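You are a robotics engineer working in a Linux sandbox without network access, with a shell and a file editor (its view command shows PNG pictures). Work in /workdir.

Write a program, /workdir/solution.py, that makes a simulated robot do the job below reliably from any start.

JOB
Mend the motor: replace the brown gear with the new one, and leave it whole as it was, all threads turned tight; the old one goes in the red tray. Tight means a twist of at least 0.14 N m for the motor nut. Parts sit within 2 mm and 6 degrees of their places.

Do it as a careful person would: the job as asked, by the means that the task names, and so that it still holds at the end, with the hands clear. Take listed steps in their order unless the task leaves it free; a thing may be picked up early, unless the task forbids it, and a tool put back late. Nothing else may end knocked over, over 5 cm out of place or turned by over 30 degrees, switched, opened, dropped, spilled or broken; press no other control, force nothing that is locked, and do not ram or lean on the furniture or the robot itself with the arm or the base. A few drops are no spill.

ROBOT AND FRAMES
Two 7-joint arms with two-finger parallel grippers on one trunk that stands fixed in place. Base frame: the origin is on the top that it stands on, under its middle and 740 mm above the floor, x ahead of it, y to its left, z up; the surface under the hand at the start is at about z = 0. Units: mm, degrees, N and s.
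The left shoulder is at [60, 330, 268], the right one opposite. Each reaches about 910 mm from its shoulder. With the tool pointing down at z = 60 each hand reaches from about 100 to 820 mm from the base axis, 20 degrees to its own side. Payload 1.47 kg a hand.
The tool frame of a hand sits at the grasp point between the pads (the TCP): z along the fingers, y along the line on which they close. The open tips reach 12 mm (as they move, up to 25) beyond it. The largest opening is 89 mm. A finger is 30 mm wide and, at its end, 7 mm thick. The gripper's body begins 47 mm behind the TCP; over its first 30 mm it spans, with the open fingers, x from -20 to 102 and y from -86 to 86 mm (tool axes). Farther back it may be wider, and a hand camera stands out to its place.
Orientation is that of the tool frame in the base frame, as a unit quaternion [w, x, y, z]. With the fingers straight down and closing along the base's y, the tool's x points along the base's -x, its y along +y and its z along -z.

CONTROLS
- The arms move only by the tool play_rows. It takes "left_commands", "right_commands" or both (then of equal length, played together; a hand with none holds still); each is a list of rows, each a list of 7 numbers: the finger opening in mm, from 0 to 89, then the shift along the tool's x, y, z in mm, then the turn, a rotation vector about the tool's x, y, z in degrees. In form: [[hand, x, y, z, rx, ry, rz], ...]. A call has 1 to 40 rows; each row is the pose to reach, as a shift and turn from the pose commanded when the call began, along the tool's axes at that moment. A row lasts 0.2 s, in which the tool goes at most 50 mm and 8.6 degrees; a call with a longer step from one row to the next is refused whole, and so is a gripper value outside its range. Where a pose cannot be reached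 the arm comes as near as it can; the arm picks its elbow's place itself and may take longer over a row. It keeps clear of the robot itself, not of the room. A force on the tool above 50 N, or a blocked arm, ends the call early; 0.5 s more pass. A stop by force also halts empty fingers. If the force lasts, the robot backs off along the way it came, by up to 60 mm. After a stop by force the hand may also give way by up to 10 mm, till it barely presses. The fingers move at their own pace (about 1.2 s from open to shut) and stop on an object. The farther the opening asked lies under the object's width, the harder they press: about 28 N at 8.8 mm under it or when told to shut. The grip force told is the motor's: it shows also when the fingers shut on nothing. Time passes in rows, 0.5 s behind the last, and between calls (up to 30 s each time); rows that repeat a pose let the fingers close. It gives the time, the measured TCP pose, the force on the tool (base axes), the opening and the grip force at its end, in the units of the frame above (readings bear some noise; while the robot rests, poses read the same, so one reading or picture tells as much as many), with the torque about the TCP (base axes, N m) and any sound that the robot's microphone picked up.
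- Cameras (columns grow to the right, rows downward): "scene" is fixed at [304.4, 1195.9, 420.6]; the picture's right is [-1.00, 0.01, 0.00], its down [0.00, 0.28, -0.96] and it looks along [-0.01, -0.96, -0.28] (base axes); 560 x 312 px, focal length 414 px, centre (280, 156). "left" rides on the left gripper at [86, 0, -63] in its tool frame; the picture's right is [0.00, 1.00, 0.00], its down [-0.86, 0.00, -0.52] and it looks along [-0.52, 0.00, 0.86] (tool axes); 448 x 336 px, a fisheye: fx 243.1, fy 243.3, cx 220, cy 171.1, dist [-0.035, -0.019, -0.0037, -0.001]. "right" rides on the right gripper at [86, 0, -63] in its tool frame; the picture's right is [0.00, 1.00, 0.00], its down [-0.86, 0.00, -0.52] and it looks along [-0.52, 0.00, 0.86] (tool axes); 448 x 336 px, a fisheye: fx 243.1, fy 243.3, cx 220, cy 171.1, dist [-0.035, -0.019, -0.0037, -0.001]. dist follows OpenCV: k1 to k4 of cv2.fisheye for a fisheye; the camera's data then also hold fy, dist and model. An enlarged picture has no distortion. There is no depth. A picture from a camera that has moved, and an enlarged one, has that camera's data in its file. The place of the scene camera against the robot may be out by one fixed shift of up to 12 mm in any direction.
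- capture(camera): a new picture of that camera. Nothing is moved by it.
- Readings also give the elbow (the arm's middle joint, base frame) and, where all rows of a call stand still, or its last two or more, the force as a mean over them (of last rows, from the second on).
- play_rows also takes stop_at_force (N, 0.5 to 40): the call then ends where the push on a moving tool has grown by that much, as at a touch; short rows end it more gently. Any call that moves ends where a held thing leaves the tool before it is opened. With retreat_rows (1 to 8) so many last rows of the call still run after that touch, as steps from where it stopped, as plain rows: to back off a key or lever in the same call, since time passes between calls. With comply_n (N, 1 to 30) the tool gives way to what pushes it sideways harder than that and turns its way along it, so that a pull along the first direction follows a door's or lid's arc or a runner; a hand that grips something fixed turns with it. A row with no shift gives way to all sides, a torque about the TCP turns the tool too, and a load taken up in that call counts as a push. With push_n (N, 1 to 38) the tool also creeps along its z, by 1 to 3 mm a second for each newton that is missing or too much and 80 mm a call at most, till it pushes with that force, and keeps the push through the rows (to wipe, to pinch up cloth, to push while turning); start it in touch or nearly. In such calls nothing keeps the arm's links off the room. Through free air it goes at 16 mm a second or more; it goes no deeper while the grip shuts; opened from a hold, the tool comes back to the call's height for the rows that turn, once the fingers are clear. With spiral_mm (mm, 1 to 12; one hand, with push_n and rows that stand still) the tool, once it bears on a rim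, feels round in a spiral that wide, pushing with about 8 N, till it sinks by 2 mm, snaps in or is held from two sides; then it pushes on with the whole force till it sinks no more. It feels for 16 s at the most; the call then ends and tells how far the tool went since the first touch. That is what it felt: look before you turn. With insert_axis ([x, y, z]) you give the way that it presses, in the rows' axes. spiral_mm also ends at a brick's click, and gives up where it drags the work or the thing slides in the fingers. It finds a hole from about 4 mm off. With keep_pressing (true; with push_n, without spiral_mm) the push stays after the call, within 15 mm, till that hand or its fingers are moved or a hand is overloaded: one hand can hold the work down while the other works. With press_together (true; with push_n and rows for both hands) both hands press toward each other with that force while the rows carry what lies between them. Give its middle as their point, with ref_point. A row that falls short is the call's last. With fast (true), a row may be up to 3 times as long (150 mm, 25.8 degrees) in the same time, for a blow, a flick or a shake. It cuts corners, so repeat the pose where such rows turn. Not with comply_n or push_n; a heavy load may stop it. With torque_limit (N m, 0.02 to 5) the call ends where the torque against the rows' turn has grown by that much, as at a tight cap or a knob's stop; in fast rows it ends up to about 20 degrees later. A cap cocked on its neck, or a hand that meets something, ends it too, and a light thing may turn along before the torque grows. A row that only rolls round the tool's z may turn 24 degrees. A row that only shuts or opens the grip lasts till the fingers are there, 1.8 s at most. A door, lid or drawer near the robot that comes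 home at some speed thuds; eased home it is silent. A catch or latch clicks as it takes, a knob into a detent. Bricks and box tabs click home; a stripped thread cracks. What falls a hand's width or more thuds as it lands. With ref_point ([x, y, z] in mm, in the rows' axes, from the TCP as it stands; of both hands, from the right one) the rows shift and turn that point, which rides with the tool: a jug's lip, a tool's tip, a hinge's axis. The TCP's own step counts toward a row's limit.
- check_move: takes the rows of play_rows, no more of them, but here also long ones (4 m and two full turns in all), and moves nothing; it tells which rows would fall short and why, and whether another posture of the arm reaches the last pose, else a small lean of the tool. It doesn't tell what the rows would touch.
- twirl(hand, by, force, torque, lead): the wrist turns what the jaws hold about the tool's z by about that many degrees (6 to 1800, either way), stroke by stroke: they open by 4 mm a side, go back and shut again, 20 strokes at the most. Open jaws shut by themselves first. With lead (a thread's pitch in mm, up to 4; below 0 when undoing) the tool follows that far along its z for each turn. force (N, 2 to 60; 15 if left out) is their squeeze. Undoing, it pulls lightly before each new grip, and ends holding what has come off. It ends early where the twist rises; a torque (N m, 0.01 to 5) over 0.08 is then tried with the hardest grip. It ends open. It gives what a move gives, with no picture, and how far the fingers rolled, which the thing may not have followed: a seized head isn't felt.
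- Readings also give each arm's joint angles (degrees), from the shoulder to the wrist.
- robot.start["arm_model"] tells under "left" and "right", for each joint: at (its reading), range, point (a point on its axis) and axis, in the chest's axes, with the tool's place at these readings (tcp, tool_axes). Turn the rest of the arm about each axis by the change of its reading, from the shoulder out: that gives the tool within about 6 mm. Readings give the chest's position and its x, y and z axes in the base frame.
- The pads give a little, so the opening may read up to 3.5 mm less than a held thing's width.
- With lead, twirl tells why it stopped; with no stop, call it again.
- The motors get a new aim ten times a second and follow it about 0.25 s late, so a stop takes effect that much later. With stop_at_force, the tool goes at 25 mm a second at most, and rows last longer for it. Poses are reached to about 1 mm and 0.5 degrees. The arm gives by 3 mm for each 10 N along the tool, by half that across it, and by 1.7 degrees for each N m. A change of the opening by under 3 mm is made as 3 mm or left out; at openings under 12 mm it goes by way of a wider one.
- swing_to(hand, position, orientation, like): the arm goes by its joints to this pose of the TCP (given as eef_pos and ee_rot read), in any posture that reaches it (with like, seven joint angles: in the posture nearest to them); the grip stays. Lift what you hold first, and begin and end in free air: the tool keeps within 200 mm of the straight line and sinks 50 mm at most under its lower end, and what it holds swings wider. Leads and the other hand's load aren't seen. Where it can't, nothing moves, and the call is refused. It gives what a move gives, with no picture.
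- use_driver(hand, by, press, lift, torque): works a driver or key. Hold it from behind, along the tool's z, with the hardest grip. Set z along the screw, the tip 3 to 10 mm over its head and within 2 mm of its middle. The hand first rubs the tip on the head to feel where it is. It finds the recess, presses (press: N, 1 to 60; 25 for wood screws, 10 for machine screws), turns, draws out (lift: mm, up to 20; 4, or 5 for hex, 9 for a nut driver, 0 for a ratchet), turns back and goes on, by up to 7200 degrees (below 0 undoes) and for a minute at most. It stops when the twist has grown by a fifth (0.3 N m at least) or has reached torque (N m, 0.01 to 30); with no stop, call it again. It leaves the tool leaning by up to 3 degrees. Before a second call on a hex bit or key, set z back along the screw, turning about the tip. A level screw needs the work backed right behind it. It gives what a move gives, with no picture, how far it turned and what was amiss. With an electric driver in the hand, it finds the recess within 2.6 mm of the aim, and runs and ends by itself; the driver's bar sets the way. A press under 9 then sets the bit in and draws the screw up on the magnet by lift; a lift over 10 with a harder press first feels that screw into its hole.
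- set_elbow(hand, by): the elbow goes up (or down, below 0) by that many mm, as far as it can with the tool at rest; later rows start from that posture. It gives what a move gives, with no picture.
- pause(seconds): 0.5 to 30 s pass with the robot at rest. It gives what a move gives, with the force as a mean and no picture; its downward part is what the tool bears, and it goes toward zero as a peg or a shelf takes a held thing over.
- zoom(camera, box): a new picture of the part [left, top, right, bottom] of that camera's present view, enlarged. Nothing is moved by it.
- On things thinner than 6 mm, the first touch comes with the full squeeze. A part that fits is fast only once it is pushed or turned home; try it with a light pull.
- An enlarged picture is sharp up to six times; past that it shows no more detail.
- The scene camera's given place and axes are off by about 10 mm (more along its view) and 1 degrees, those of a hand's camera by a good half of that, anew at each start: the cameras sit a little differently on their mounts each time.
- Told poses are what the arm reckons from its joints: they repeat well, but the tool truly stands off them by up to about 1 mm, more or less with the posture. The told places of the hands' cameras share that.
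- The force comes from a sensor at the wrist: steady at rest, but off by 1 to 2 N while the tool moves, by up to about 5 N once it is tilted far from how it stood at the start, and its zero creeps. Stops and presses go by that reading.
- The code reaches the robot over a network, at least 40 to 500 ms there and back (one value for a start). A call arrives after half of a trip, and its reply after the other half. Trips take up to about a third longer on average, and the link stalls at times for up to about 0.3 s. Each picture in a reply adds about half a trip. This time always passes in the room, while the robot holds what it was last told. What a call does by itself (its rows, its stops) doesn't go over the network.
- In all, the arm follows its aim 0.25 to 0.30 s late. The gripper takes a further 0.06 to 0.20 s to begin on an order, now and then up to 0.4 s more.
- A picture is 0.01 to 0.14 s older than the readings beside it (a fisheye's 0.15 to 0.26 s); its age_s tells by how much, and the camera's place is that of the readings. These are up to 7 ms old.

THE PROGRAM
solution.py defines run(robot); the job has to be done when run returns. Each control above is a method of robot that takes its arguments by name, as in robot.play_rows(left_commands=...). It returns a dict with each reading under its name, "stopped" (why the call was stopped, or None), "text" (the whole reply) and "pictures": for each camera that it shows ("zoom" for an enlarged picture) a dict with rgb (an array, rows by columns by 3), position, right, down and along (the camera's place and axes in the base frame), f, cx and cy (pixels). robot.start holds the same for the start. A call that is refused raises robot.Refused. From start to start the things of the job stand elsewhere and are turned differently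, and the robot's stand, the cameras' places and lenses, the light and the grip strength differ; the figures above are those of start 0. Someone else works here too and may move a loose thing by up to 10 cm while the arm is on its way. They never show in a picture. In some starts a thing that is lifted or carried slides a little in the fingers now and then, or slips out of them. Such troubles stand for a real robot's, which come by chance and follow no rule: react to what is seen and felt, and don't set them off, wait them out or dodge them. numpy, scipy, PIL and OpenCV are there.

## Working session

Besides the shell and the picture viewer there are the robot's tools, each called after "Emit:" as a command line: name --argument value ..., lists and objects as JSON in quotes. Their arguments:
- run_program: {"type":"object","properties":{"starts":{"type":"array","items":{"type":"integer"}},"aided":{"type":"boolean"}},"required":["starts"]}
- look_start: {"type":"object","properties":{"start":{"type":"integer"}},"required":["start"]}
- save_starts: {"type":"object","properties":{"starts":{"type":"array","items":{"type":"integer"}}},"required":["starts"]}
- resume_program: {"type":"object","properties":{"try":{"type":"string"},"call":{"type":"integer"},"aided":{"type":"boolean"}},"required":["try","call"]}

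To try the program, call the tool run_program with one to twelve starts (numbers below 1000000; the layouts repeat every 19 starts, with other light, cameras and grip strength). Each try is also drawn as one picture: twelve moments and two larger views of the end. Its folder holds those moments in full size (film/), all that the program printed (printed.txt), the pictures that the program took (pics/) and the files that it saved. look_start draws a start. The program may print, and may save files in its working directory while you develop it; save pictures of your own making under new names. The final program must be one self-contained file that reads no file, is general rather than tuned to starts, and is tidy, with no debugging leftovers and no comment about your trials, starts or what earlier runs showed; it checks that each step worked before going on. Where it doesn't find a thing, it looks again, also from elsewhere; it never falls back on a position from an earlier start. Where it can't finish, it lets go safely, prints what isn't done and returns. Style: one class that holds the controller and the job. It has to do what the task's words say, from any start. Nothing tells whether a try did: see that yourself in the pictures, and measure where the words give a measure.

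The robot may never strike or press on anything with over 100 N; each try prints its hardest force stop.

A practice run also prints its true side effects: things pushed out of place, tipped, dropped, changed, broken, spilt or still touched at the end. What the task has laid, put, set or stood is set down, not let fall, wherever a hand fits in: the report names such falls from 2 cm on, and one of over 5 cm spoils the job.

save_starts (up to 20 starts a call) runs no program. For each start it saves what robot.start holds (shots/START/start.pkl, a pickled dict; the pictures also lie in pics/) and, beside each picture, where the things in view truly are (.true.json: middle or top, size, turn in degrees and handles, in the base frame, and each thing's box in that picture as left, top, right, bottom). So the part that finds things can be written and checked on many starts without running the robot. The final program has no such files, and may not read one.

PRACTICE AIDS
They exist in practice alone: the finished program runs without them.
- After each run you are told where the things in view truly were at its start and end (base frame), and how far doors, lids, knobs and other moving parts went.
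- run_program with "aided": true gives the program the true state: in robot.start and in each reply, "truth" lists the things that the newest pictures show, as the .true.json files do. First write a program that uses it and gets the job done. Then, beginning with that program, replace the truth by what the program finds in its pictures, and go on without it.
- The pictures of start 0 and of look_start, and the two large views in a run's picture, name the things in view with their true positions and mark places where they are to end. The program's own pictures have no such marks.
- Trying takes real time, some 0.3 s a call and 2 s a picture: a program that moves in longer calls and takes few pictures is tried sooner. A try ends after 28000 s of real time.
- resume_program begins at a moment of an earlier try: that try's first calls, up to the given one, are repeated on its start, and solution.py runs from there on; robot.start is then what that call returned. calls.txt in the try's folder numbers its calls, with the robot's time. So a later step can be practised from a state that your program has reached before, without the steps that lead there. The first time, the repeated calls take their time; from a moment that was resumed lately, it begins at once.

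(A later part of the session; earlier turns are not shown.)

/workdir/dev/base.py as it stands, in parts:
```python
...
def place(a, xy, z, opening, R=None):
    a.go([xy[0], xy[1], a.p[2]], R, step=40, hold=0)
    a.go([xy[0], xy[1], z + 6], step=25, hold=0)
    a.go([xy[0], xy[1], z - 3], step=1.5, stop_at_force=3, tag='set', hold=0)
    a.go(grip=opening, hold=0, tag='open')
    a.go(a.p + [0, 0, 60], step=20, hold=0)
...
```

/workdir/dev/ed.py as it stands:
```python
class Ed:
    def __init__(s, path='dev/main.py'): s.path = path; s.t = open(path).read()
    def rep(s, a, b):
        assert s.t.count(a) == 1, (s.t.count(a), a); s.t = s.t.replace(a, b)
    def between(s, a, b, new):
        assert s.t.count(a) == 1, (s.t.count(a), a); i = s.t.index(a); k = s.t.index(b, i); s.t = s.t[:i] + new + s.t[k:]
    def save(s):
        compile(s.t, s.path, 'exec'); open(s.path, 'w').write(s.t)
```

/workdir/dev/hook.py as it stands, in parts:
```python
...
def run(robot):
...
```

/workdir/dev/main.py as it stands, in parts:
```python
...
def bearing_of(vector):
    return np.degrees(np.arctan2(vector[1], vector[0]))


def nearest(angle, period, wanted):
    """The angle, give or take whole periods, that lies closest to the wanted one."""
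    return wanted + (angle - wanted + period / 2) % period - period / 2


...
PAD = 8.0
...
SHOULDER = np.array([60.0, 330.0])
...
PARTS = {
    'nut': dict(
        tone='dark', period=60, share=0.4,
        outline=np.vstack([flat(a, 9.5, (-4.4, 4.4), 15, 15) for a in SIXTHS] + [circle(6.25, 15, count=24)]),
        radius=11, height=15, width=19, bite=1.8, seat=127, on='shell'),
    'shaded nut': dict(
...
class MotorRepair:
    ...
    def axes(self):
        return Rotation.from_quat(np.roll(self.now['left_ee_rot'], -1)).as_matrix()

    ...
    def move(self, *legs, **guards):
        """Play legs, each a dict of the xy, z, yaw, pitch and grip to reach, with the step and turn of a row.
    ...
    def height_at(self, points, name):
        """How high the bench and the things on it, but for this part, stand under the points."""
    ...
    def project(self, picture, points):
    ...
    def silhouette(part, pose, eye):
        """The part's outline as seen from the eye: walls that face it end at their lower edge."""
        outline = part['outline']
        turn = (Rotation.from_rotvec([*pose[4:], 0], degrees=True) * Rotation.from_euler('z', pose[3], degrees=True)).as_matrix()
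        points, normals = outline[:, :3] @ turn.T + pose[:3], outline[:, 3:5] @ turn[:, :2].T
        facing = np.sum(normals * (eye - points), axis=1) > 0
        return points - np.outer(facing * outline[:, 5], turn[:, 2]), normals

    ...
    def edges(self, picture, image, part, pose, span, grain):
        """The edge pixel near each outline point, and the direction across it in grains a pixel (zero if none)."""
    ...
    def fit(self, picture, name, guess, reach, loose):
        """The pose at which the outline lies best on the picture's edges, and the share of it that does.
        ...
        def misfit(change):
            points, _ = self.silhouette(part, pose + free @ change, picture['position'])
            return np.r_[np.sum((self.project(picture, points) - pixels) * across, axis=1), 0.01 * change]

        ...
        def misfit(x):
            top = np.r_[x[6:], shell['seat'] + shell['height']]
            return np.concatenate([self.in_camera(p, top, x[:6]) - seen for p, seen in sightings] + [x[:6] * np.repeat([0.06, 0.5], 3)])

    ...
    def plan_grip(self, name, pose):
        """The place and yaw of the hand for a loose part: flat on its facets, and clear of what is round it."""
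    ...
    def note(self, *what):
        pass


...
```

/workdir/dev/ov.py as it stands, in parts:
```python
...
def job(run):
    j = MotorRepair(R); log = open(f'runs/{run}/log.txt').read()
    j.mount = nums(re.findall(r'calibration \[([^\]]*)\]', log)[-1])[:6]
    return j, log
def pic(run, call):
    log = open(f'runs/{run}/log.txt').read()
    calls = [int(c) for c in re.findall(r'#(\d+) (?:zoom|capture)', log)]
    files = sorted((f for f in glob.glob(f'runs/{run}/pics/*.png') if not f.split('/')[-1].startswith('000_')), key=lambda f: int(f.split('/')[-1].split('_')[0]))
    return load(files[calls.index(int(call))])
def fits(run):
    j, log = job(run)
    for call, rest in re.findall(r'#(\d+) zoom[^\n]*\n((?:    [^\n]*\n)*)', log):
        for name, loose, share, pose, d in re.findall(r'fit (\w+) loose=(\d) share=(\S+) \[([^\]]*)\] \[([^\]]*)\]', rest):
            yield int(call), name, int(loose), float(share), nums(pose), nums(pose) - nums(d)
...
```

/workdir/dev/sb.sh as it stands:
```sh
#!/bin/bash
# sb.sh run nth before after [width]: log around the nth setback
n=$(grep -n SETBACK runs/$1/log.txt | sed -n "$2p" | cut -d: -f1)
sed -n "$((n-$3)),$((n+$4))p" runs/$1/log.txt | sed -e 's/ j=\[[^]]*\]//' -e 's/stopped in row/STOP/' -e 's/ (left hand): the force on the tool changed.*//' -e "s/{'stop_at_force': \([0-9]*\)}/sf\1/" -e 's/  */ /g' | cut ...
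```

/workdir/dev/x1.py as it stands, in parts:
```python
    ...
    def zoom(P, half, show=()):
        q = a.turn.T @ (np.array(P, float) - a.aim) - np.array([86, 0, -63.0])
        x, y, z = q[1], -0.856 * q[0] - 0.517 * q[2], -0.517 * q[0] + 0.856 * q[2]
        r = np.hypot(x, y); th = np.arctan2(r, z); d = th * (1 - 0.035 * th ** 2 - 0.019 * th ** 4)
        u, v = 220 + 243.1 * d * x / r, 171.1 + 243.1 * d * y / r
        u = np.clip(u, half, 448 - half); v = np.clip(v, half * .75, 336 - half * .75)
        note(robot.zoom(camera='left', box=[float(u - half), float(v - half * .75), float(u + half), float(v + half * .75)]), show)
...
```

```bash
cd /workdir && dev/sb.sh 027_start6 1 26 46 190; echo ......; dev/sb.sh 027_start12 1 8 24 190
```

```text
#209 t=381.4 play p=[262.6, 296.9, 238.1] y=-119.3 F=[-0.1, -0.1, -3.9] Mz=0.01 w=42.4 
#210 t=386.4 play sf10 p=[262.6, 296.6, 130.1] y=-119.5 F=[0.2, 0.1, -1.4] Mz=0.01 w=42.4 
 lowered 0.0
#211 t=388.2 play p=[263.2, 296.7, 174.3] y=-119.3 F=[-0.1, -0.1, 0.6] Mz=0.0 w=51.3 
#212 t=390.0 play p=[262.8, 296.5, 171.0] y=-119.5 F=[0.0, 0.0, 0.7] Mz=0.01 w=22.4 
#213 t=392.3 play sf8 p=[263.9, 297.3, 146.7] y=-119.5 F=[-0.1, 0.0, 1.3] Mz=0.01 w=22.4 STOP 9
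 proud shell -0.52
#214 t=393.3 play p=[263.2, 297.1, 176.9] y=-119.3 F=[0.1, -0.3, 0.4] Mz=0.0 w=22.4 
#215 t=394.3 play p=[262.7, 297.2, 239.8] y=-119.4 F=[0.1, -0.3, 0.5] Mz=0.01 w=22.4 
#216 t=395.4 swin {'position': [376.47423648684384, 348.7501448415779, 330.0]} p=[376.9, 349.0, 329.8] y=-133.8 F=[-0.1, 0.2, 0.5] Mz=-0.01 w=22.4 
#217 t=397.2 play p=[376.8, 348.7, 330.1] y=-133.8 F=[-0.1, 0.1, 0.8] Mz=-0.01 w=88.8 
#218 zoom motor shell [263.0, 296.0, 83.0] y-135.0 t0
#219 t=399.9 play p=[484.0, 402.6, 124.8] y=-111.5 F=[0.1, 0.0, 0.4] Mz=0.01 w=32.7 
#220 zoom 
 fit washer loose=0 share=0.88 [ 484.82 402.35 12. -134.03 0. 0. ] [ 0.34 -0.45 0. 0. 0. 0. ]
 fit washer loose=1 share=0.88 [ 484.8 402.32 11.94 -134.03 0.01 0.32] [ 0.32 -0.47 -0.06 0. 0.01 0.32]
#221 t=401.8 play p=[484.6, 402.4, 46.4] y=-111.5 F=[0.2, 0.1, 0.7] Mz=0.01 w=35.6 
#222 t=402.8 play sf5 p=[484.8, 402.3, 37.8] y=-111.5 F=[0.0, 0.0, 0.5] Mz=0.01 w=35.6 
#223 t=404.1 play p=[484.7, 402.3, 37.7] y=-111.5 F=[-0.1, 0.0, 0.7] Mz=0.01 w=23.2 
#224 t=407.7 play p=[253.2, 272.1, 181.7] y=-111.3 F=[0.2, 0.0, 0.4] Mz=0.0 w=23.2 
#225 zoom red axle washer [254.0, 271.0, 158.0] y-134.0 t0
 fit shell loose=0 share=1.00 [ 263.64 296.69 44. -134.88 0. 0. ] [ 0.22 -0.15 0. 0.26 0. 0. ]
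#226 zoom 
 fit washer loose=0 share=0.46 [ 254.18 272.31 156. -134.03 0. 0. ] [0.94 0.12 0. 0. 0. 0. ]
 fit washer loose=1 share=0.71 [ 253.16 269.9 153.37 -134.03 -2.31 0.86] [-0.07 -2.29 -2.63 0. -2.31 0.86]
 offset [-2.06 0.77 28.33] [ 0.09 0. 25.7 ] 0.0
 SETBACK the washer has shifted in the fingers
#227 t=411.5 play p=[484.4, 404.9, 56.4] y=-111.5 F=[-0.1, 0.2, 0.4] Mz=0.01 w=23.2 
#228 t=414.0 play sf3 p=[484.2, 405.0, 37.5] y=-111.5 F=[-0.2, -0.1, 1.4] Mz=0.01 w=23.2 STOP 10
#229 t=415.8 play p=[484.4, 404.9, 83.0] y=-111.5 F=[0.2, 0.0, 0.8] Mz=0.0 w=32.4 
#230 t=417.6 play p=[484.6, 402.9, 125.2] y=-111.5 F=[0.2, 0.0, 0.5] Mz=0.0 w=32.4 
#231 zoom red axle washer [485.0, 406.0, 15.0] y-134.0 t0
 fit washer loose=0 share=0.83 [ 485.07 405.03 12. -134.03 0. 0. ] [0.91 2.24 0. 0. 0. 0. ]
 fit washer loose=1 share=0.88 [ 484.95 404.76 11.34 -134.03 0.11 0.34] [ 0.79 1.97 -0.66 0. 0.11 0.34]
#232 t=419.5 play p=[484.9, 405.4, 47.1] y=-111.5 F=[0.0, 0.0, 0.5] Mz=0.0 w=35.1 
#233 t=420.5 play sf5 p=[484.6, 405.5, 37.7] y=-111.5 F=[0.0, 0.1, 0.6] Mz=0.01 w=35.1 
#234 t=422.1 play p=[484.6, 405.5, 37.7] y=-111.5 F=[-0.1, 0.1, 0.5] Mz=0.01 w=0.0 
#235 t=424.2 play p=[484.6, 405.1, 82.9] y=-111.5 F=[-0.2, 0.1, 0.4] Mz=0.0 w=32.1 
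 SETBACK the washer could not be gripped
#236 t=426.0 play p=[485.1, 405.2, 124.9] y=-111.5 F=[0.0, 0.1, 0.4] Mz=0.0 w=32.1 
#237 zoom red axle washer [425.0, 453.0, 15.0] y-139.0 t0
 fit washer loose=0 share=0.00 [ 491.07 396.63 12. -134.03 0. 0. ] [ 6. -8.4 0. 0. 0. 0. ]
 fit washer loose=1 share=0.00 [ 491.07 396.63 12. -134.03 0. 0. ] [ 6. -8.4 0. 0. 0. 0. ]
#238 t=427.3 play p=[484.4, 404.6, 239.9] y=-111.3 F=[-0.1, 0.0, 0.3] Mz=0.01 w=32.1 
#239 t=428.6 swin {'position': [457.26978869912244, 376.27670946945733, 340.0]} p=[456.9, 376.3, 340.0] y=-134.1 F=[0.2, 0.2, 0.6] Mz=0.01 w=32.1 
#240 t=430.1 play p=[456.9, 376.4, 340.0] y=-134.1 F=[0.1, 0.1, 0.5] Mz=0.01 w=88.3 
#241 zoom 
 search washer [485.07 405.03] [ 1. 424.47 451.83 12. ] [ 0.3 538.47 525.03 35. ] [ 0.28 540.27 530.43 12. ]
#242 zoom 
 fit washer loose=1 share=1.00 [ 423.61 452.59 10.29 -134.03 2.61 -0.16] [-0.87 0.75 -1.71 0. 2.61 -0.16]
#243 t=433.2 play p=[423.6, 451.8, 124.9] y=-111.6 F=[0.0, 0.0, 0.6] Mz=0.0 w=33.2 
#244 zoom 
 fit washer loose=0 share=0.83 [ 424.66 451.03 10.29 -134.03 0. 0. ] [ 1.06 -1.56 0. 0. 0. 0. ]
 fit washer loose=1 share=0.86 [ 424.91 451.7 11.72 -134.03 -0.14 0.15] [ 1.3 -0.89 1.44 0. -2.75 0.3 ]
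#245 t=435.1 play p=[425.2, 450.7, 45.3] y=-111.8 F=[0.1, 0.0, 0.8] Mz=0.0 w=35.9 
#246 t=436.1 play sf5 p=[424.9, 450.5, 36.1] y=-111.8 F=[-0.2, -0.1, 0.6] Mz=0.01 w=35.9 
#247 t=437.4 play p=[424.6, 450.7, 36.6] y=-111.8 F=[0.0, -0.1, 1.6] Mz=0.0 w=23.2 
#248 t=441.0 play p=[253.6, 272.1, 181.8] y=-111.5 F=[0.3, -0.2, 0.5] Mz=0.01 w=23.2 
#249 zoom red axle washer [255.0, 272.0, 160.0] y-133.0 t0
 fit shell loose=0 share=1.00 [ 263.06 296.9 44. -134.83 0. 0. ] [-0.57 0.21 0. 0.31 0. 0. ]
#250 zoom 
 fit washer loose=0 share=0.41 [ 253.72 271.47 155.49 -134.03 0. 0. ] [ 0. -0.94 0. 0. 0. 0. ]
 fit washer loose=1 share=0.76 [ 253.53 270.95 155.13 -134.03 -2.27 0.74] [-0.19 -1.46 -0.35 0. -2.27 0.74]
 offset [-1.1 0.36 26.67] [ 0.33 -0. 26.31] 0.0
#251 t=442.5 play p=[263.1, 297.3, 181.7] y=-111.5 F=[0.1, 0.0, 0.5] Mz=0.0 w=23.2 
#252 t=444.4 play sf10 p=[263.2, 297.0, 160.0] y=-111.5 F=[0.0, -0.1, 0.7] Mz=0.01 w=23.2 STOP 7
 lowered 11.33
#253 t=447.8 play {'push_n': 8, 'spiral_mm': 3} p=[261.7, 296.1, 146.6] y=-111.8 F=[0.0, 0.2, 1.3] Mz=0.01 w=23.2 the left tool went since the first touch: [-1.5, -0.3, -13.4] | STOP 2 (left
#254 t=448.9 paus {'seconds': 0.5} p=[261.8, 296.0, 146.6] y=-111.6 F=[0.0, 0.1, 0.9] Mz=0.01 w=23.2 
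 lowered -2.07
#255 t=450.4 play p=[261.8, 296.1, 191.7] y=-111.6 F=[0.1, -0.1, 0.7] Mz=0.01 w=32.4 
#256 t=451.8 play p=[262.6, 297.4, 176.1] y=-111.6 F=[0.0, -0.1, 0.7] Mz=0.01 w=15.1 
#257 t=454.1 play sf8 p=[263.7, 297.3, 151.8] y=-111.8 F=[0.3, -0.3, 1.2] Mz=0.01 w=15.1 STOP 9
......
 fit shell loose=0 share=1.00 [ 358.51 341.78 12. -134.42 0. 0. ] [-0.07 -0.12 0. 0.01 0. 0. ]
 fit shell loose=1 share=1.00 [ 358.81 342.21 12.88 -134.41 -0.03 -0.02] [ 0.23 0.31 0.88 0.02 -0.03 -0.02]
#200 t=397.7 play p=[358.5, 341.9, 121.7] y=-117.7 F=[0.0, 0.0, 0.4] Mz=0.0 w=52.8 
#201 t=399.4 play sf5 p=[358.2, 341.8, 98.1] y=-117.7 F=[0.1, 0.0, 0.6] Mz=0.0 w=52.8 
#202 t=401.4 play p=[358.3, 341.9, 98.3] y=-117.9 F=[-0.1, -0.6, 0.5] Mz=-0.03 w=42.9 
#203 t=402.7 play p=[357.7, 341.9, 202.3] y=-117.9 F=[-0.3, -0.1, 0.2] Mz=0.0 w=24.8 STOP 4 (left hand): the held thing left the tool; the commanded pose is now the measured one
#204 t=403.9 paus {'seconds': 0.5} p=[357.9, 342.0, 202.3] y=-117.9 F=[0.0, -0.1, 0.4] Mz=0.0 w=0.0 
#205 t=405.3 play p=[357.9, 342.0, 202.2] y=-117.9 F=[0.0, -0.1, 0.5] Mz=0.0 w=52.1 
 SETBACK the shell slipped out of the fingers
#206 t=406.2 play p=[357.9, 342.0, 202.2] y=-117.9 F=[0.0, 0.0, 0.4] Mz=0.0 w=52.1 
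#207 t=407.1 swin {'position': [357.7, 341.9, 202.3]} p=[357.9, 342.0, 202.2] y=-117.9 F=[0.0, -0.2, 0.5] Mz=0.0 w=52.1 
#208 t=408.8 play p=[357.9, 341.7, 165.1] y=-117.9 F=[0.1, -0.1, 0.4] Mz=0.0 w=52.1 
#209 zoom motor shell [359.0, 338.0, 51.0] y-133.0 t0
 fit shell loose=0 share=1.00 [ 357.56 337.94 12. -133.41 0. 0. ] [-0.64 -3.95 0. 0.99 0. 0. ]
 fit shell loose=1 share=1.00 [ 357.86 338.4 12.89 -133.41 -0.02 -0.02] [-0.34 -3.49 0.89 1. -0.02 -0.02]
#210 t=410.8 play p=[357.9, 338.0, 122.1] y=-116.9 F=[0.0, -0.1, 0.3] Mz=0.01 w=54.8 
#211 t=412.5 play sf5 p=[357.5, 337.8, 97.7] y=-116.9 F=[0.0, -0.1, 0.4] Mz=0.0 w=54.8 
#212 t=414.5 play p=[357.4, 337.7, 97.9] y=-116.9 F=[0.2, -0.4, 0.4] Mz=-0.02 w=42.9 
#213 t=418.0 play p=[192.5, 197.8, 238.1] y=-118.7 F=[0.1, -0.2, -3.8] Mz=0.0 w=42.9 
#214 zoom motor shell [193.0, 198.0, 191.0] y-135.0 t0
 fit bearing loose=0 share=0.92 [ 227.25 260.57 101. -133.56 0. 0. ] [ 0.29 -0.23 0. 0. 0. 0. ]
#215 zoom 
 fit shell loose=0 share=0.93 [ 192.24 198.07 152.2 -134.91 0. 0. ] [-0.4 0.02 0. 0.16 0. 0. ]
 fit shell loose=1 share=1.00 [ 192.35 198.25 152.59 -134.92 -0.16 0.09] [-0.28 0.19 0.39 0.16 -0.16 0.09]
 offset [ 0.11 -0.36 85.9 ] [ 0.29 0. 85.9 ] 0.16
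#216 t=419.5 play p=[192.4, 197.9, 237.7] y=-118.7 F=[0.0, -0.3, -3.8] Mz=0.0 w=42.9 
#217 t=421.2 play p=[227.3, 260.0, 237.5] y=-118.7 F=[-0.5, -0.3, -4.0] Mz=0.0 w=42.9 
#218 t=426.2 play sf10 p=[227.2, 260.4, 129.4] y=-118.7 F=[-0.3, -0.4, -2.4] Mz=-0.01 w=42.2 
 lowered -0.5
#219 t=428.1 play p=[227.3, 260.3, 173.9] y=-118.7 F=[0.0, 0.1, 0.3] Mz=0.0 w=51.2 
#220 t=430.0 play p=[227.4, 260.3, 171.4] y=-118.7 F=[-0.4, -0.3, 0.4] Mz=0.01 w=22.4 
#221 t=432.5 play sf8 p=[227.5, 260.2, 146.9] y=-118.7 F=[-0.2, 0.2, 1.2] Mz=0.01 w=22.4 STOP 9
 proud shell -0.32
```

```bash
cd /workdir && cat dev/ov.py; rm -f /tmp/m.png; python3 dev/ov.py /tmp/m.png 027_start6:226 027_start6:250 027_start6:220 027_start6:244; grep -h -B2 'offset' runs/02[67]*/log.txt | grep -A2 'washer loose=0' | cut -c1-130 | head -60
```

```text
"""overlay: python3 dev/ov.py out run:call:name:loose[:x,y,z,yaw] ...   (guess and mount are read from the log)"""
import sys, re, glob, pickle; sys.path.insert(0, 'dev')
from main import *
from vis import load
from PIL import Image
np.set_printoptions(precision=2, suppress=True, linewidth=200)
class R: start = pickle.load(open('shots/0/start.pkl', 'rb'))
nums = lambda s: np.array(s.split(), float)
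def job(run):
    j = MotorRepair(R); log = open(f'runs/{run}/log.txt').read()
    j.mount = nums(re.findall(r'calibration \[([^\]]*)\]', log)[-1])[:6]
    return j, log
def pic(run, call):
    log = open(f'runs/{run}/log.txt').read()
    calls = [int(c) for c in re.findall(r'#(\d+) (?:zoom|capture)', log)]
    files = sorted((f for f in glob.glob(f'runs/{run}/pics/*.png') if not f.split('/')[-1].startswith('000_')), key=lambda f: int(f.split('/')[-1].split('_')[0]))
    return load(files[calls.index(int(call))])
def fits(run):
    j, log = job(run)
    for call, rest in re.findall(r'#(\d+) zoom[^\n]*\n((?:    [^\n]*\n)*)', log):
        for name, loose, share, pose, d in re.findall(r'fit (\w+) loose=(\d) share=(\S+) \[([^\]]*)\] \[([^\]]*)\]', rest):
            yield int(call), name, int(loose), float(share), nums(pose), nums(pose) - nums(d)
def draw(j, p, name, pose, scale=1.5, tone=False):
    im = p['rgb'] if not tone else np.dstack([np.clip(128 + 400 * j.tone(p, PARTS[name]['tone']), 0, 255).astype(np.uint8)] * 3)
    im = cv2.resize(np.ascontiguousarray(im), None, fx=scale, fy=scale, interpolation=cv2.INTER_CUBIC)
    if pose is not None:
        pts, _ = j.silhouette(PARTS[name], pose, p['position'])
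        for q in j.project(p, pts): cv2.circle(im, tuple((q * scale).astype(int).tolist()), 1, (0, 255, 0), -1)
    return im
if __name__ == '__main__':
    tiles = []
    for arg in sys.argv[2:]:
        run, call, *opt = arg.split(':'); j, log = job(run); j.note = print
        p = pic(run, call)
        _, name, loose, share, pose, guess = [f for f in fits(run) if f[0] == int(call)][0]
        PARTS[name]['share'] = 0
        got = j.fit(p, name, guess, 6 if np.linalg.norm((pose - guess)[:2]) < 6 else 14, bool(loose))[0]
        tiles.append(draw(j, p, name, got, 1.5 if len(sys.argv) < 7 else 1, 't' in opt))
    n = 2 if len(tiles) < 5 else 3; tiles += [tiles[0] * 0] * (-len(tiles) % n)
    Image.fromarray(np.vstack([np.hstack(tiles[i:i + n]) for i in range(0, len(tiles), n)])).save(sys.argv[1])
fit washer loose=0 share=0.46 [ 254.18  272.3   156.   -134.03    0.      0.  ] [0.94 0.11 0.   0.   0.   0.  ]
fit washer loose=0 share=0.41 [ 253.73  271.46  155.49 -134.03    0.      0.  ] [ 0.01 -0.95  0.    0.    0.    0.  ]
fit washer loose=0 share=0.88 [ 484.82  402.34   12.   -134.03    0.      0.  ] [ 0.34 -0.46  0.    0.    0.    0.  ]
fit washer loose=0 share=0.84 [ 424.67  451.02   10.29 -134.03    0.      0.  ] [ 1.07 -1.57  0.    0.    0.    0.  ]
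    fit washer loose=0 share=0.78 [ 216.61  164.81  156.5  -133.87    0.      0.  ] [0.2  0.12 0.   0.   0.   0.  ]
    fit washer loose=1 share=0.80 [ 216.13  163.72  155.31 -133.87   -1.45    0.54] [-0.28 -0.97 -1.19  0.   -1.45  0.54]
    offset [ 0.49  0.14 25.6 ] [ 0.31  0.   25.6 ] 0.0
--
    fit washer loose=0 share=0.79 [ 218.51  165.15  156.1  -133.77    0.      0.  ] [0.43 0.   0.   0.   0.   0.  ]
    fit washer loose=1 share=0.82 [ 218.09  163.92  154.91 -133.77   -0.79    0.1 ] [ 0.01 -1.22 -1.19  0.   -0.79  0.1 ]
    offset [ 0.1  0.4 26.1] [-0.06 -0.   26.1 ] 0.0
--
    fit washer loose=0 share=0.75 [ 218.82  164.2   156.1  -133.78    0.      0.  ] [0.56 0.44 0.   0.   0.   0.  ]
    fit washer loose=1 share=0.81 [ 218.36  162.84  154.64 -133.78   -1.43    0.42] [ 0.09 -0.93 -1.46  0.   -1.43  0.42]
    offset [ 0.79  0.36 25.6 ] [ 0.18  0.   25.6 ] 0.0
--
    fit washer loose=0 share=0.79 [ 217.38  165.65  156.2  -133.73    0.      0.  ] [0.1  0.84 0.   0.   0.   0.  ]
    fit washer loose=1 share=0.82 [ 216.95  164.41  154.96 -133.73   -0.8     0.2 ] [-0.34 -0.39 -1.24  0.   -0.8   0.2 ]
    offset [ 0.5  -0.21 25.9 ] [-0.31 -0.   25.9 ] 0.0
--
    fit washer loose=0 share=0.81 [ 217.16  164.07  156.4  -133.76    0.      0.  ] [ 0.54 -0.06  0.    0.    0.    0.  ]
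    fit washer loose=1 share=0.81 [ 216.89  163.23  155.53 -133.76   -0.67    0.49] [ 0.27 -0.89 -0.87  0.   -0.67  0.49]
    offset [-0.36  0.53 25.7 ] [-0.51 -0.   25.7 ] 0.0
--
    fit washer loose=0 share=0.81 [ 252.54  272.03  155.7  -133.86    0.      0.  ] [-0.49 -0.11  0.    0.    0.    0.  ]
    fit washer loose=1 share=0.81 [ 252.42  271.69  155.35 -133.86   -0.7     0.02] [-0.61 -0.44 -0.35  0.   -0.7   0.02]
    offset [ 0.08 -0.41 25.8 ] [ 0.36  0.   25.8 ] 0.0
--
    fit washer loose=0 share=0.48 [ 253.08  271.57  155.9  -133.71    0.      0.  ] [ 0.46 -0.26  0.    0.    0.    0.  ]
    fit washer loose=1 share=0.75 [ 252.7   270.62  154.84 -133.71   -2.17    0.48] [ 0.08 -1.2  -1.06  0.   -2.17  0.48]
    offset [-1.6   0.51 27.26] [-0.51  0.   26.2 ] 0.0
--
    fit washer loose=0 share=0.80 [ 253.09  270.5   156.1  -133.72    0.      0.  ] [0.36 0.37 0.   0.   0.   0.  ]
    fit washer loose=1 share=0.81 [ 252.73  269.53  155.12 -133.72   -0.78    0.44] [-0.   -0.61 -0.98  0.   -0.78  0.44]
    offset [ 0.3  0.2 25.7] [-0.18 -0.   25.7 ] 0.0
--
    fit washer loose=0 share=0.77 [ 218.53  164.05  155.9  -133.65    0.      0.  ] [ 0.67 -0.25  0.    0.    0.    0.  ]
    fit washer loose=1 share=0.81 [ 218.    162.73  154.31 -133.65   -1.75    0.53] [ 0.14 -1.57 -1.59  0.   -1.75  0.53]
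    offset [-0.1   0.72 26.3 ] [-0.1  0.  26.3] 0.0
--
    fit washer loose=0 share=0.74 [ 218.83  165.01  155.7  -133.66    0.      0.  ] [0.1  0.01 0.   0.   0.   0.  ]
    fit washer loose=1 share=0.79 [ 218.28  163.71  154.32 -133.66   -1.65    0.58] [-0.44 -1.29 -1.38  0.   -1.65  0.58]
    offset [-0.17  0.09 25.8 ] [-0.21 -0.   25.8 ] 0.0
--
    fit washer loose=0 share=0.81 [ 219.37  164.88  155.5  -133.81    0.      0.  ] [0.82 0.13 0.   0.   0.   0.  ]
    fit washer loose=1 share=0.82 [ 219.01  163.82  154.47 -133.81   -1.04    0.49] [ 0.45 -0.93 -1.03  0.   -1.04  0.49]
    offset [ 0.58  0.71 25.9 ] [ 0.16  0.   25.9 ] 0.0
--
    fit washer loose=0 share=0.71 [ 217.48  235.66  155.9  -133.56    0.      0.  ] [-0.29 -0.17  0.    0.    0.    0.  ]
    fit washer loose=1 share=0.79 [ 217.49  235.75  156.07 -133.56   -0.85    0.25] [-0.28 -0.09  0.17  0.   -0.85  0.25]
    offset [-0.34 -0.21 25.9 ] [-0.07  0.   25.9 ] 0.0
--
    fit washer loose=0 share=0.46 [ 254.18  272.31  156.   -134.03    0.      0.  ] [0.94 0.12 0.   0.   0.   0.  ]
    fit washer loose=1 share=0.71 [ 253.16  269.9   153.37 -134.03   -2.31    0.86] [-0.07 -2.29 -2.63  0.   -2.31  0.86]
    offset [-2.06  0.77 28.33] [ 0.09  0.   25.7 ] 0.0
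--
    fit washer loose=0 share=0.41 [ 253.72  271.47  155.49 -134.03    0.      0.  ] [ 0.   -0.94  0.    0.    0.    0.  ]
    fit washer loose=1 share=0.76 [ 253.53  270.95  155.13 -134.03   -2.27    0.74] [-0.19 -1.46 -0.35  0.   -2.27  0.74]
    offset [-1.1   0.36 26.67] [ 0.33 -0.   26.31] 0.0
```

View /tmp/m.png

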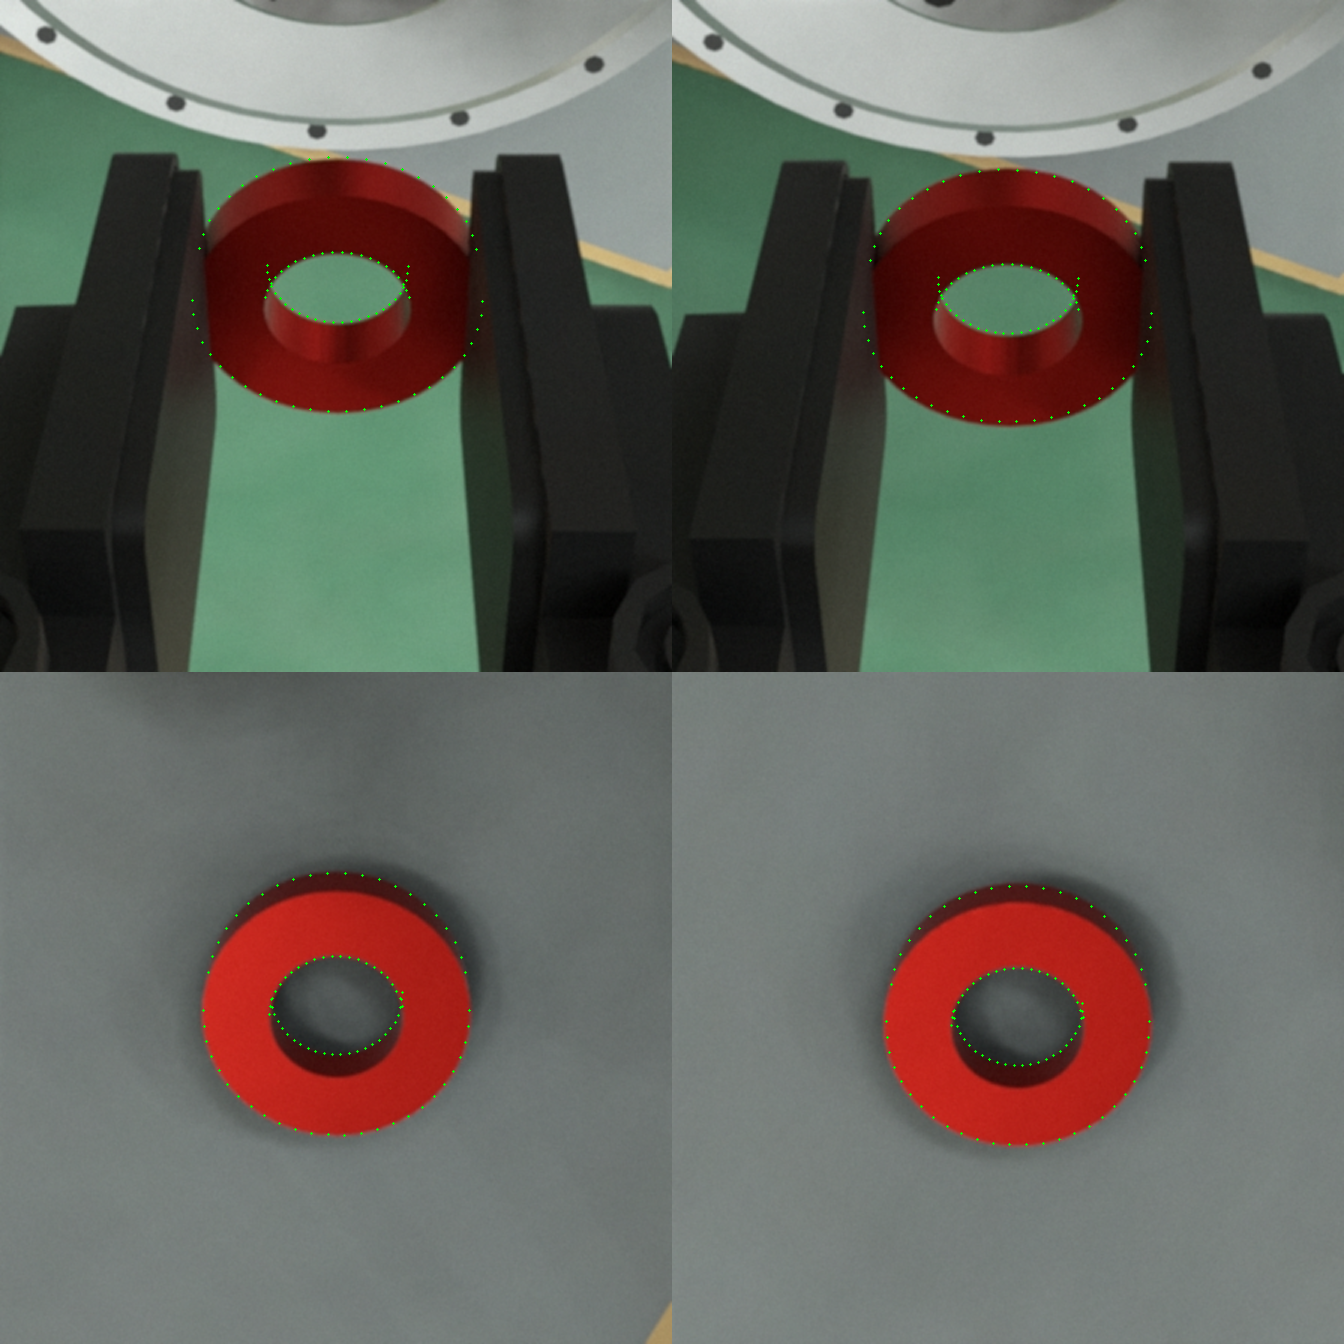

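```bash
cd /workdir && cat dev/reg.py; cat > dev/reg2.py <<'E'
"""statistics of level and loose fits over logged close-ups: python3 dev/reg2.py run..."""
import sys; sys.path.insert(0, 'dev')
from ov import *
from collections import defaultdict
from multiprocessing import Pool
def one(run):
    out = []
    j, log = job(run)
    inhand = {int(c) for c in re.findall(r'#(\d+) zoom[^\n]*\n(?:    fit[^\n]*\n|    brown[^\n]*\n)*    offset', log)}
    done = set()
    for call, name, loose, share, pose, guess in fits(run):
        if loose or call in done or share < 0.3: continue
        done.add(call)
        name = {'gear': 'new gear'}.get(name, name)
        if name not in PARTS: continue
        p = pic(run, call)
        a, sa = j.fit(p, name, pose, 3, False); b, sb = j.fit(p, name, pose, 3, True)
        out.append((name + (' hand' if call in inhand else ' motor' if pose[2] > 40 else ' board'), sa, sb, b[2] - a[2], np.hypot(*b[4:]), np.linalg.norm((a - pose)[:2])))
    return out
if __name__ == '__main__':
    rows = defaultdict(list)
    for out in Pool(8).map(one, sys.argv[1:]):
        for k, *v in out: rows[k].append(v)
    for k in sorted(rows):
        v = np.array(rows[k])
        print(f'{k:16s} n={len(v):3d} level {v[:,0].mean():.2f} min {v[:,0].min():.2f} | loose {v[:,1].mean():.2f} min {v[:,1].min():.2f} | dz {np.median(v[:,2]):5.2f} sd {v[:,2].std():.2f} | tilt {np.median(v[:,3]):.2f} max {v[:,3].max():.1f} | moved {np.median(v[:,4]):.2f} max {v[:,4].max():.2f}')
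E
sed -i 's/fit (\\w+) loose/fit ([a-z ]+) loose/' dev/ov.py; nproc; time python3 dev/reg2.py $(cd runs; ls -d 026* 027_start{6,11,12})
```

```text
"""regression over logged close-ups: python3 dev/reg.py name run..."""
import sys, re, time; sys.path.insert(0, 'dev')
from ov import *
def allfits(run):
    j, log = job(run)
    for call, rest in re.findall(r'#(\d+) zoom[^\n]*\n((?:    [^\n]*\n)*)', log):
        for name, loose, share, pose, d in re.findall(r'fit ([\w ]+?) loose=(\d) share=(\S+) \[([^\]]*)\] \[([^\]]*)\]', rest):
            yield int(call), name, int(loose), float(share), nums(pose), nums(pose) - nums(d)
if __name__ == '__main__':
    for run in sys.argv[2:]:
        j, log = job(run); j.note = lambda *a: None
        cal = int(re.findall(r'#(\d+) zoom[^\n]*\n[^\n]*\n    calibration', log)[-1])
        for call, name, loose, share, pose, guess in allfits(run):
            if call <= cal or (sys.argv[1] != 'all' and name != sys.argv[1]) or np.abs(pose - guess)[:2].max() > 9: continue
            t = time.time(); got, s = j.fit(pic(run, call), name, guess, 9, bool(loose))
            d = got - pose; d[3] = nearest(d[3], PARTS[name]['period'] or 360, 0)
            if sys.argv[1] != 'all' or (share > PARTS[name]['share'] and (np.abs(d[:2]).max() > 0.3 or s < share - 0.05)):
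                print(run, call, name, loose, f'{share:.2f}->{s:.2f}', got, d, f'{time.time() - t:.2f}s')
2
bearing board    n= 31 level 0.98 min 0.80 | loose 0.98 min 0.86 | dz  0.31 sd 0.49 | tilt 0.44 max 0.9 | moved 0.01 max 0.02
bearing hand     n= 14 level 0.96 min 0.50 | loose 1.00 min 1.00 | dz  0.30 sd 0.50 | tilt 0.18 max 0.4 | moved 0.01 max 0.02
bearing motor    n= 29 level 0.79 min 0.53 | loose 0.78 min 0.47 | dz  0.77 sd 0.38 | tilt 0.51 max 5.7 | moved 0.01 max 0.02
brown gear board n= 15 level 0.91 min 0.76 | loose 0.91 min 0.57 | dz  1.50 sd 0.34 | tilt 0.28 max 0.9 | moved 0.01 max 0.03
gear set motor   n= 90 level 0.69 min 0.43 | loose 0.75 min 0.57 | dz -0.36 sd 0.47 | tilt 0.85 max 3.2 | moved 0.01 max 0.18
new gear board   n= 15 level 0.91 min 0.74 | loose 0.94 min 0.80 | dz  1.52 sd 0.67 | tilt 0.30 max 0.8 | moved 0.01 max 0.02
new gear hand    n= 15 level 0.96 min 0.57 | loose 1.00 min 0.97 | dz  0.40 sd 0.63 | tilt 0.31 max 0.7 | moved 0.01 max 0.02
nut board        n= 36 level 0.82 min 0.54 | loose 0.81 min 0.54 | dz  0.17 sd 0.48 | tilt 0.17 max 2.7 | moved 0.01 max 0.02
nut hand         n= 12 level 0.63 min 0.50 | loose 0.69 min 0.56 | dz -0.02 sd 0.56 | tilt 0.34 max 2.0 | moved 0.02 max 0.08
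nut motor        n=  7 level 0.31 min 0.18 | loose 0.34 min 0.26 | dz -1.67 sd 1.28 | tilt 1.84 max 9.8 | moved 0.90 max 3.90
retainer board   n= 30 level 0.68 min 0.43 | loose 0.70 min 0.65 | dz  0.03 sd 0.57 | tilt 0.31 max 0.6 | moved 0.02 max 0.04
retainer hand    n=  9 level 0.35 min 0.25 | loose 0.43 min 0.32 | dz -0.88 sd 0.54 | tilt 0.27 max 0.8 | moved 0.05 max 0.45
retainer motor   n=  1 level 0.32 min 0.32 | loose 0.36 min 0.36 | dz -1.43 sd 0.00 | tilt 0.34 max 0.3 | moved 0.00 max 0.00
shaded nut motor n=  8 level 0.75 min 0.74 | loose 0.75 min 0.74 | dz  0.06 sd 0.28 | tilt 0.16 max 0.3 | moved 0.01 max 0.02
shell board      n= 30 level 1.00 min 1.00 | loose 1.00 min 1.00 | dz -0.02 sd 0.33 | tilt 0.16 max 0.4 | moved 0.01 max 0.02
shell hand       n= 14 level 0.95 min 0.74 | loose 1.00 min 0.94 | dz  0.02 sd 0.49 | tilt 0.34 max 0.8 | moved 0.01 max 0.02
shell motor      n= 41 level 1.00 min 0.94 | loose 1.00 min 0.97 | dz  0.07 sd 0.24 | tilt 0.16 max 0.4 | moved 0.01 max 0.02
washer board     n= 32 level 0.85 min 0.80 | loose 0.84 min 0.77 | dz -0.04 sd 0.57 | tilt 0.38 max 14.6 | moved 0.01 max 0.02
washer hand      n= 14 level 0.71 min 0.39 | loose 0.79 min 0.71 | dz -1.13 sd 0.63 | tilt 1.33 max 2.5 | moved 0.01 max 0.02
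washer motor     n= 15 level 0.72 min 0.70 | loose 0.71 min 0.68 | dz -0.31 sd 0.25 | tilt 0.44 max 0.6 | moved 0.01 max 0.02
real	0m33.129s
user	1m0.963s
sys	0m3.821s
```

```bash
cd /workdir && python3 - <<'E'
import sys; sys.path.insert(0,'dev')
from ed import Ed
e=Ed()
e.between("        def misfit(change):\n", "        self.note(f'fit {name}", """        def misfit(change):
            points, _ = self.silhouette(part, pose + free @ change[:6], picture['position'])
            off = np.sum((self.project(picture, points) - pixels) * across, axis=1) + change[6] * across.any(axis=1)
            return np.r_[off, 0.01 * change[:6], [0.3 * change[6]] * 4]

        for span in (1.4 / grain, 0.8, 0.4):
            pixels, across = self.edges(picture, image, part, pose, span, grain)
            result = least_squares(misfit, np.zeros(7), loss='cauchy', f_scale=span / 4)
            pose = pose + free @ result.x[:6]
        share = np.mean((np.abs(result.fun[:len(pixels)]) < 0.2) & across.any(axis=1))
""")
e.save()
E
time python3 dev/reg2.py $(cd runs; ls -d 026* 027_start{6,11,12})
```

```text
bearing board    n= 31 level 1.00 min 1.00 | loose 1.00 min 1.00 | dz -0.10 sd 0.38 | tilt 0.22 max 0.5 | moved 0.01 max 0.09
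bearing hand     n= 14 level 0.96 min 0.50 | loose 1.00 min 1.00 | dz  0.16 sd 0.49 | tilt 0.18 max 0.4 | moved 0.01 max 0.05
bearing motor    n= 29 level 0.84 min 0.75 | loose 0.84 min 0.75 | dz  0.00 sd 0.28 | tilt 0.33 max 5.5 | moved 0.06 max 0.13
brown gear board n= 15 level 1.00 min 1.00 | loose 1.00 min 1.00 | dz -0.04 sd 0.48 | tilt 0.22 max 0.6 | moved 0.07 max 0.10
gear set motor   n= 90 level 0.73 min 0.56 | loose 0.77 min 0.62 | dz -0.12 sd 0.51 | tilt 0.91 max 2.0 | moved 0.03 max 0.30
new gear board   n= 15 level 1.00 min 1.00 | loose 1.00 min 1.00 | dz -0.13 sd 0.38 | tilt 0.25 max 0.5 | moved 0.07 max 0.10
new gear hand    n= 15 level 0.97 min 0.57 | loose 1.00 min 1.00 | dz  0.05 sd 0.61 | tilt 0.20 max 0.7 | moved 0.01 max 0.05
nut board        n= 36 level 0.82 min 0.54 | loose 0.82 min 0.54 | dz  2.05 sd 0.84 | tilt 0.32 max 2.6 | moved 0.02 max 0.04
nut hand         n= 12 level 0.68 min 0.53 | loose 0.69 min 0.53 | dz  0.17 sd 0.46 | tilt 0.35 max 2.0 | moved 0.03 max 0.23
nut motor        n=  7 level 0.34 min 0.28 | loose 0.31 min 0.18 | dz -2.64 sd 6.79 | tilt 2.67 max 6.0 | moved 0.18 max 3.69
retainer board   n= 30 level 0.71 min 0.54 | loose 0.74 min 0.70 | dz  0.44 sd 0.48 | tilt 0.27 max 0.7 | moved 0.03 max 0.16
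retainer hand    n=  9 level 0.64 min 0.46 | loose 0.69 min 0.65 | dz -0.05 sd 0.41 | tilt 0.21 max 0.5 | moved 0.19 max 0.29
retainer motor   n=  1 level 0.32 min 0.32 | loose 0.35 min 0.35 | dz -1.34 sd 0.00 | tilt 0.44 max 0.4 | moved 0.11 max 0.11
shaded nut motor n=  8 level 0.75 min 0.74 | loose 0.75 min 0.74 | dz -0.12 sd 0.29 | tilt 0.16 max 0.3 | moved 0.01 max 0.02
shell board      n= 30 level 1.00 min 1.00 | loose 1.00 min 1.00 | dz  0.01 sd 0.32 | tilt 0.14 max 0.3 | moved 0.01 max 0.02
shell hand       n= 14 level 0.97 min 0.69 | loose 1.00 min 1.00 | dz  0.01 sd 0.49 | tilt 0.34 max 0.8 | moved 0.01 max 0.04
shell motor      n= 41 level 1.00 min 0.97 | loose 1.00 min 0.97 | dz  0.04 sd 0.27 | tilt 0.14 max 0.3 | moved 0.01 max 0.02
washer board     n= 32 level 0.84 min 0.73 | loose 0.84 min 0.71 | dz -0.37 sd 0.52 | tilt 0.52 max 1.2 | moved 0.01 max 0.04
washer hand      n= 14 level 0.76 min 0.45 | loose 0.81 min 0.79 | dz -0.36 sd 0.64 | tilt 0.51 max 0.8 | moved 0.03 max 0.18
washer motor     n= 15 level 0.71 min 0.65 | loose 0.68 min 0.55 | dz -0.96 sd 0.25 | tilt 0.44 max 0.7 | moved 0.01 max 0.06
real	0m36.512s
user	1m8.121s
sys	0m3.518s
```

```bash
cd /workdir && python3 - <<'E'
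import sys; sys.path.insert(0,'dev')
from ed import Ed
e=Ed()
e.rep("""            off = np.sum((self.project(picture, points) - pixels) * across, axis=1) + change[6] * across.any(axis=1)
            return np.r_[off, 0.01 * change[:6], [0.3 * change[6]] * 4]
""","""            bleed = change[6] * across.any(axis=1) * (part['tone'] != 'dark')
            off = np.sum((self.project(picture, points) - pixels) * across, axis=1)
            return np.r_[off + bleed, 0.01 * change[:6], [0.3 * change[6]] * 4]
""")
e.rep("""        A loose fit finds height and lean too. Lengths across edges count in grains: a mm, or more from afar.
""","""        A loose fit finds height and lean too. Lengths across edges count in grains: a mm, or more from afar.
        Colours bleed a little, so all their edges may lie in or out by one common amount.
""")
# pitch after a stop
e.rep("""                self.aim, self.turn, self.drifted = self.tcp, Rotation.from_matrix(self.axes), True
                self.yaw = nearest(bearing_of(self.axes[:, 1]) - 90, 360, (before + self.yaw) / 2)
""","""                self.take_stock((before + self.yaw) / 2)
""")
e.rep("""        if self.drifted:
            self.aim, self.turn = self.tcp, Rotation.from_matrix(self.axes)
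        self.check_grip(start)
""","""        if self.drifted:
            self.take_stock(yaw)
        self.check_grip(start)
""")
e.rep("""    def check_grip(self, start):
""","""    def take_stock(self, rough_yaw):
        \"\"\"After a stop, the pose that the arm is in counts as the commanded one.\"\"\"
        self.aim, self.turn, self.drifted = self.tcp, Rotation.from_matrix(self.axes), True
        self.yaw = nearest(bearing_of(self.axes[:, 1]) - 90, 360, rough_yaw)
        pitch = np.degrees(np.arcsin(self.axes[2, 0]))
        self.pitch = pitch if abs(pitch) > 3 else 0.0

    def check_grip(self, start):
""")
e.save()
E
grep -n "def roomiest" -A18 dev/main.py; time python3 dev/reg2.py $(cd runs; ls -d 026* 027_start{6,11,12}) | grep -E 'nut|shell'
```

```text
277:    def roomiest(self, name, places, usual, step, opening, shifts=(0,), pitch=0.0):
278-        """The place for the fingertips and the yaw that leave the hand most room.
279-
280-        Earlier places are preferred; so are small shifts along the pads and few steps off the usual yaw.
281-        """
282-        options = []
283-        for (rank, place), turn, shift in product(enumerate(places), range(0, 360, step), shifts):
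284-            yaw = self.handy(usual + turn, 360, place, -25)
285-            if abs(yaw - self.handy(0, 1, place, -25)) < 166:
286-                tips = place + np.r_[shift * heading(yaw + 180), 0]
287-                points = tips + self.facing(yaw, pitch).apply(hand_shape(opening))
288-                cost = (np.maximum(self.height_at(points, name) - points[:, 2], 0).sum() + 3 * rank + abs(shift)
289-                        + abs(yaw - usual) / 20 + 30 * sum(abs(nearest(yaw - met, 180, 0)) < 20 for met in self.blocked))
290-                options.append((cost, tips, yaw))
291-        return min(options, key=lambda option: option[0])[1:]
292-
293-    def open_places(self, name):
294-        """Level places on the board among the parked parts, the widest first."""
295-        grid = self.plane(self.spots['washer'], BOARD_Z, 90, 3)
nut board        n= 36 level 0.82 min 0.54 | loose 0.81 min 0.54 | dz  0.17 sd 0.48 | tilt 0.17 max 2.7 | moved 0.01 max 0.02
nut hand         n= 12 level 0.63 min 0.50 | loose 0.69 min 0.56 | dz -0.02 sd 0.56 | tilt 0.34 max 2.0 | moved 0.01 max 0.08
nut motor        n=  7 level 0.31 min 0.18 | loose 0.34 min 0.26 | dz -1.67 sd 1.28 | tilt 1.89 max 9.8 | moved 0.90 max 3.90
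shaded nut motor n=  8 level 0.75 min 0.74 | loose 0.75 min 0.74 | dz  0.06 sd 0.28 | tilt 0.16 max 0.3 | moved 0.01 max 0.02
shell board      n= 30 level 1.00 min 1.00 | loose 1.00 min 1.00 | dz -0.02 sd 0.33 | tilt 0.16 max 0.4 | moved 0.01 max 0.02
shell hand       n= 14 level 0.95 min 0.74 | loose 1.00 min 0.94 | dz  0.02 sd 0.49 | tilt 0.34 max 0.8 | moved 0.01 max 0.02
shell motor      n= 41 level 1.00 min 0.94 | loose 1.00 min 0.97 | dz  0.07 sd 0.24 | tilt 0.16 max 0.4 | moved 0.01 max 0.02
real	0m38.121s
user	1m10.945s
sys	0m3.827s
```

```bash
cd /workdir && python3 - <<'E'
import sys; sys.path.insert(0,'dev')
from ed import Ed
e=Ed()
e.rep("""                cost = (np.maximum(self.height_at(points, name) - points[:, 2], 0).sum() + 3 * rank + abs(shift)
                        + abs(yaw - usual) / 20 + 30 * sum(abs(nearest(yaw - met, 180, 0)) < 20 for met in self.blocked))
""","""                inward = 0.3 - np.cos(np.radians(yaw - bearing_of(place[:2] - SHOULDER)))
                cost = (np.maximum(self.height_at(points, name) - points[:, 2], 0).sum() + 3 * rank + abs(shift)
                        + abs(yaw - usual) / 20 + 3 * pitch * max(inward, 0)
                        + 30 * sum(abs(nearest(yaw - met, 180, 0)) < 20 for met in self.blocked))
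""")
e.rep("""        Earlier places are preferred; so are small shifts along the pads and few steps off the usual yaw.
""","""        Earlier places are preferred; so are small shifts along the pads and few steps off the usual yaw.
        A pitched hand should not lean toward the shoulder, where the arm folds up.
""")
e.rep("""        change = np.min(changes, axis=0) * (self.height_at(xy, None) < 40)
""","""        eye = self.tcp + self.axes @ self.lens['position']
        in_sight = [self.height_at(xy + (eye[:2] - xy) * (z - 20) / eye[2], None) < z for z in range(35, 140, 20)]
        change = np.min(changes, axis=0) * np.all(in_sight, axis=0)
""")
e.rep("""        self.move(dict(grip=0))
        if not part['height'] - 3 < self.now['left_gripper_width'] < 2 * part['radius'] + 5:
""","""        self.move(dict(grip=0))
        free = self.move(dict(z=self.aim[2] + 20, step=4), stop_at_force=6)
        if not (free and part['height'] - 3 < self.now['left_gripper_width'] < 2 * part['radius'] + 5):
""")
e.rep("""            _, yaw = self.plan_grip(name, guess)
            z = max(""","""            ground = self.height_at(guess[:2], name)
            guess[2] = ground if abs(guess[2] - ground) < 3 else guess[2]
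            _, yaw = self.plan_grip(name, guess)
            z = max(""")
e.rep("(PAD + 1) * (cv2.erode","PAD * (cv2.erode")
e.save()
E
for f in runs/02[4567]*/log.txt; do grep -B1 -A6 'left the tool' $f | grep -E -B1 'left the tool|SETBACK' | grep -v paus | sed -e 's/ j=\[[^]]*\]//; s/ F=.*w=/ w=/; s/ (left hand).*//' | cut -c1-110 | grep -v '^--' | grep -v 'w=[2-5][0-9].[0-9] $' ; done | head -60
```

```text
#308 t=461.2 play {'stop_at_force': 14} p=[227.0, 189.9, 145.7] y=-111.3 w=11.5 stopped in row 7
    SETBACK the retainer slipped out of the fingers
#416 t=687.0 play  p=[259.2, 199.8, 181.4] y=-111.2 w=0.0 stopped in row 13
    SETBACK the washer slipped out of the fingers
#179 t=415.0 play  p=[399.0, 300.8, 181.4] y=-110.9 w=0.0 heard: thud | stopped in row 8
    SETBACK the washer slipped out of the fingers
#195 t=438.4 play  p=[224.2, 171.3, 181.8] y=-111.0 w=0.0 heard: thud | stopped in row 14
    SETBACK the washer slipped out of the fingers
#192 t=390.3 play  p=[512.9, 374.3, 39.4] y=-133.7 w=18.8 
#193 t=391.9 play  p=[513.1, 374.9, 154.2] y=-133.7 w=0.0 stopped in row 5
    SETBACK the nut slipped out of the fingers
#172 t=357.7 play  p=[458.8, 367.7, 182.2] y=-118.6 w=0.0 heard: thud | stopped in row 6
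    SETBACK the bearing slipped out of the fingers
#120 t=279.8 play  p=[415.5, 425.9, 179.9] y=135.1 w=0.0 stopped in row 6
    SETBACK the new gear slipped out of the fingers
#94 t=224.4 play  p=[381.7, 352.4, 157.6] y=-111.1 w=0.0 heard: thud | stopped in row 11
    SETBACK the retainer slipped out of the fingers
#45 t=130.6 play {'stop_at_force': 7} p=[227.5, 190.4, 175.9] y=-105.3 w=19.2 
#46 t=132.4 play  p=[384.3, 295.0, 176.0] y=-124.3 w=0.0 heard: thud | stopped in row 5
    SETBACK the nut slipped out of the fingers
#203 t=402.7 play  p=[357.7, 341.9, 202.3] y=-117.9 w=24.8 stopped in row 4
    SETBACK the shell slipped out of the fingers
```

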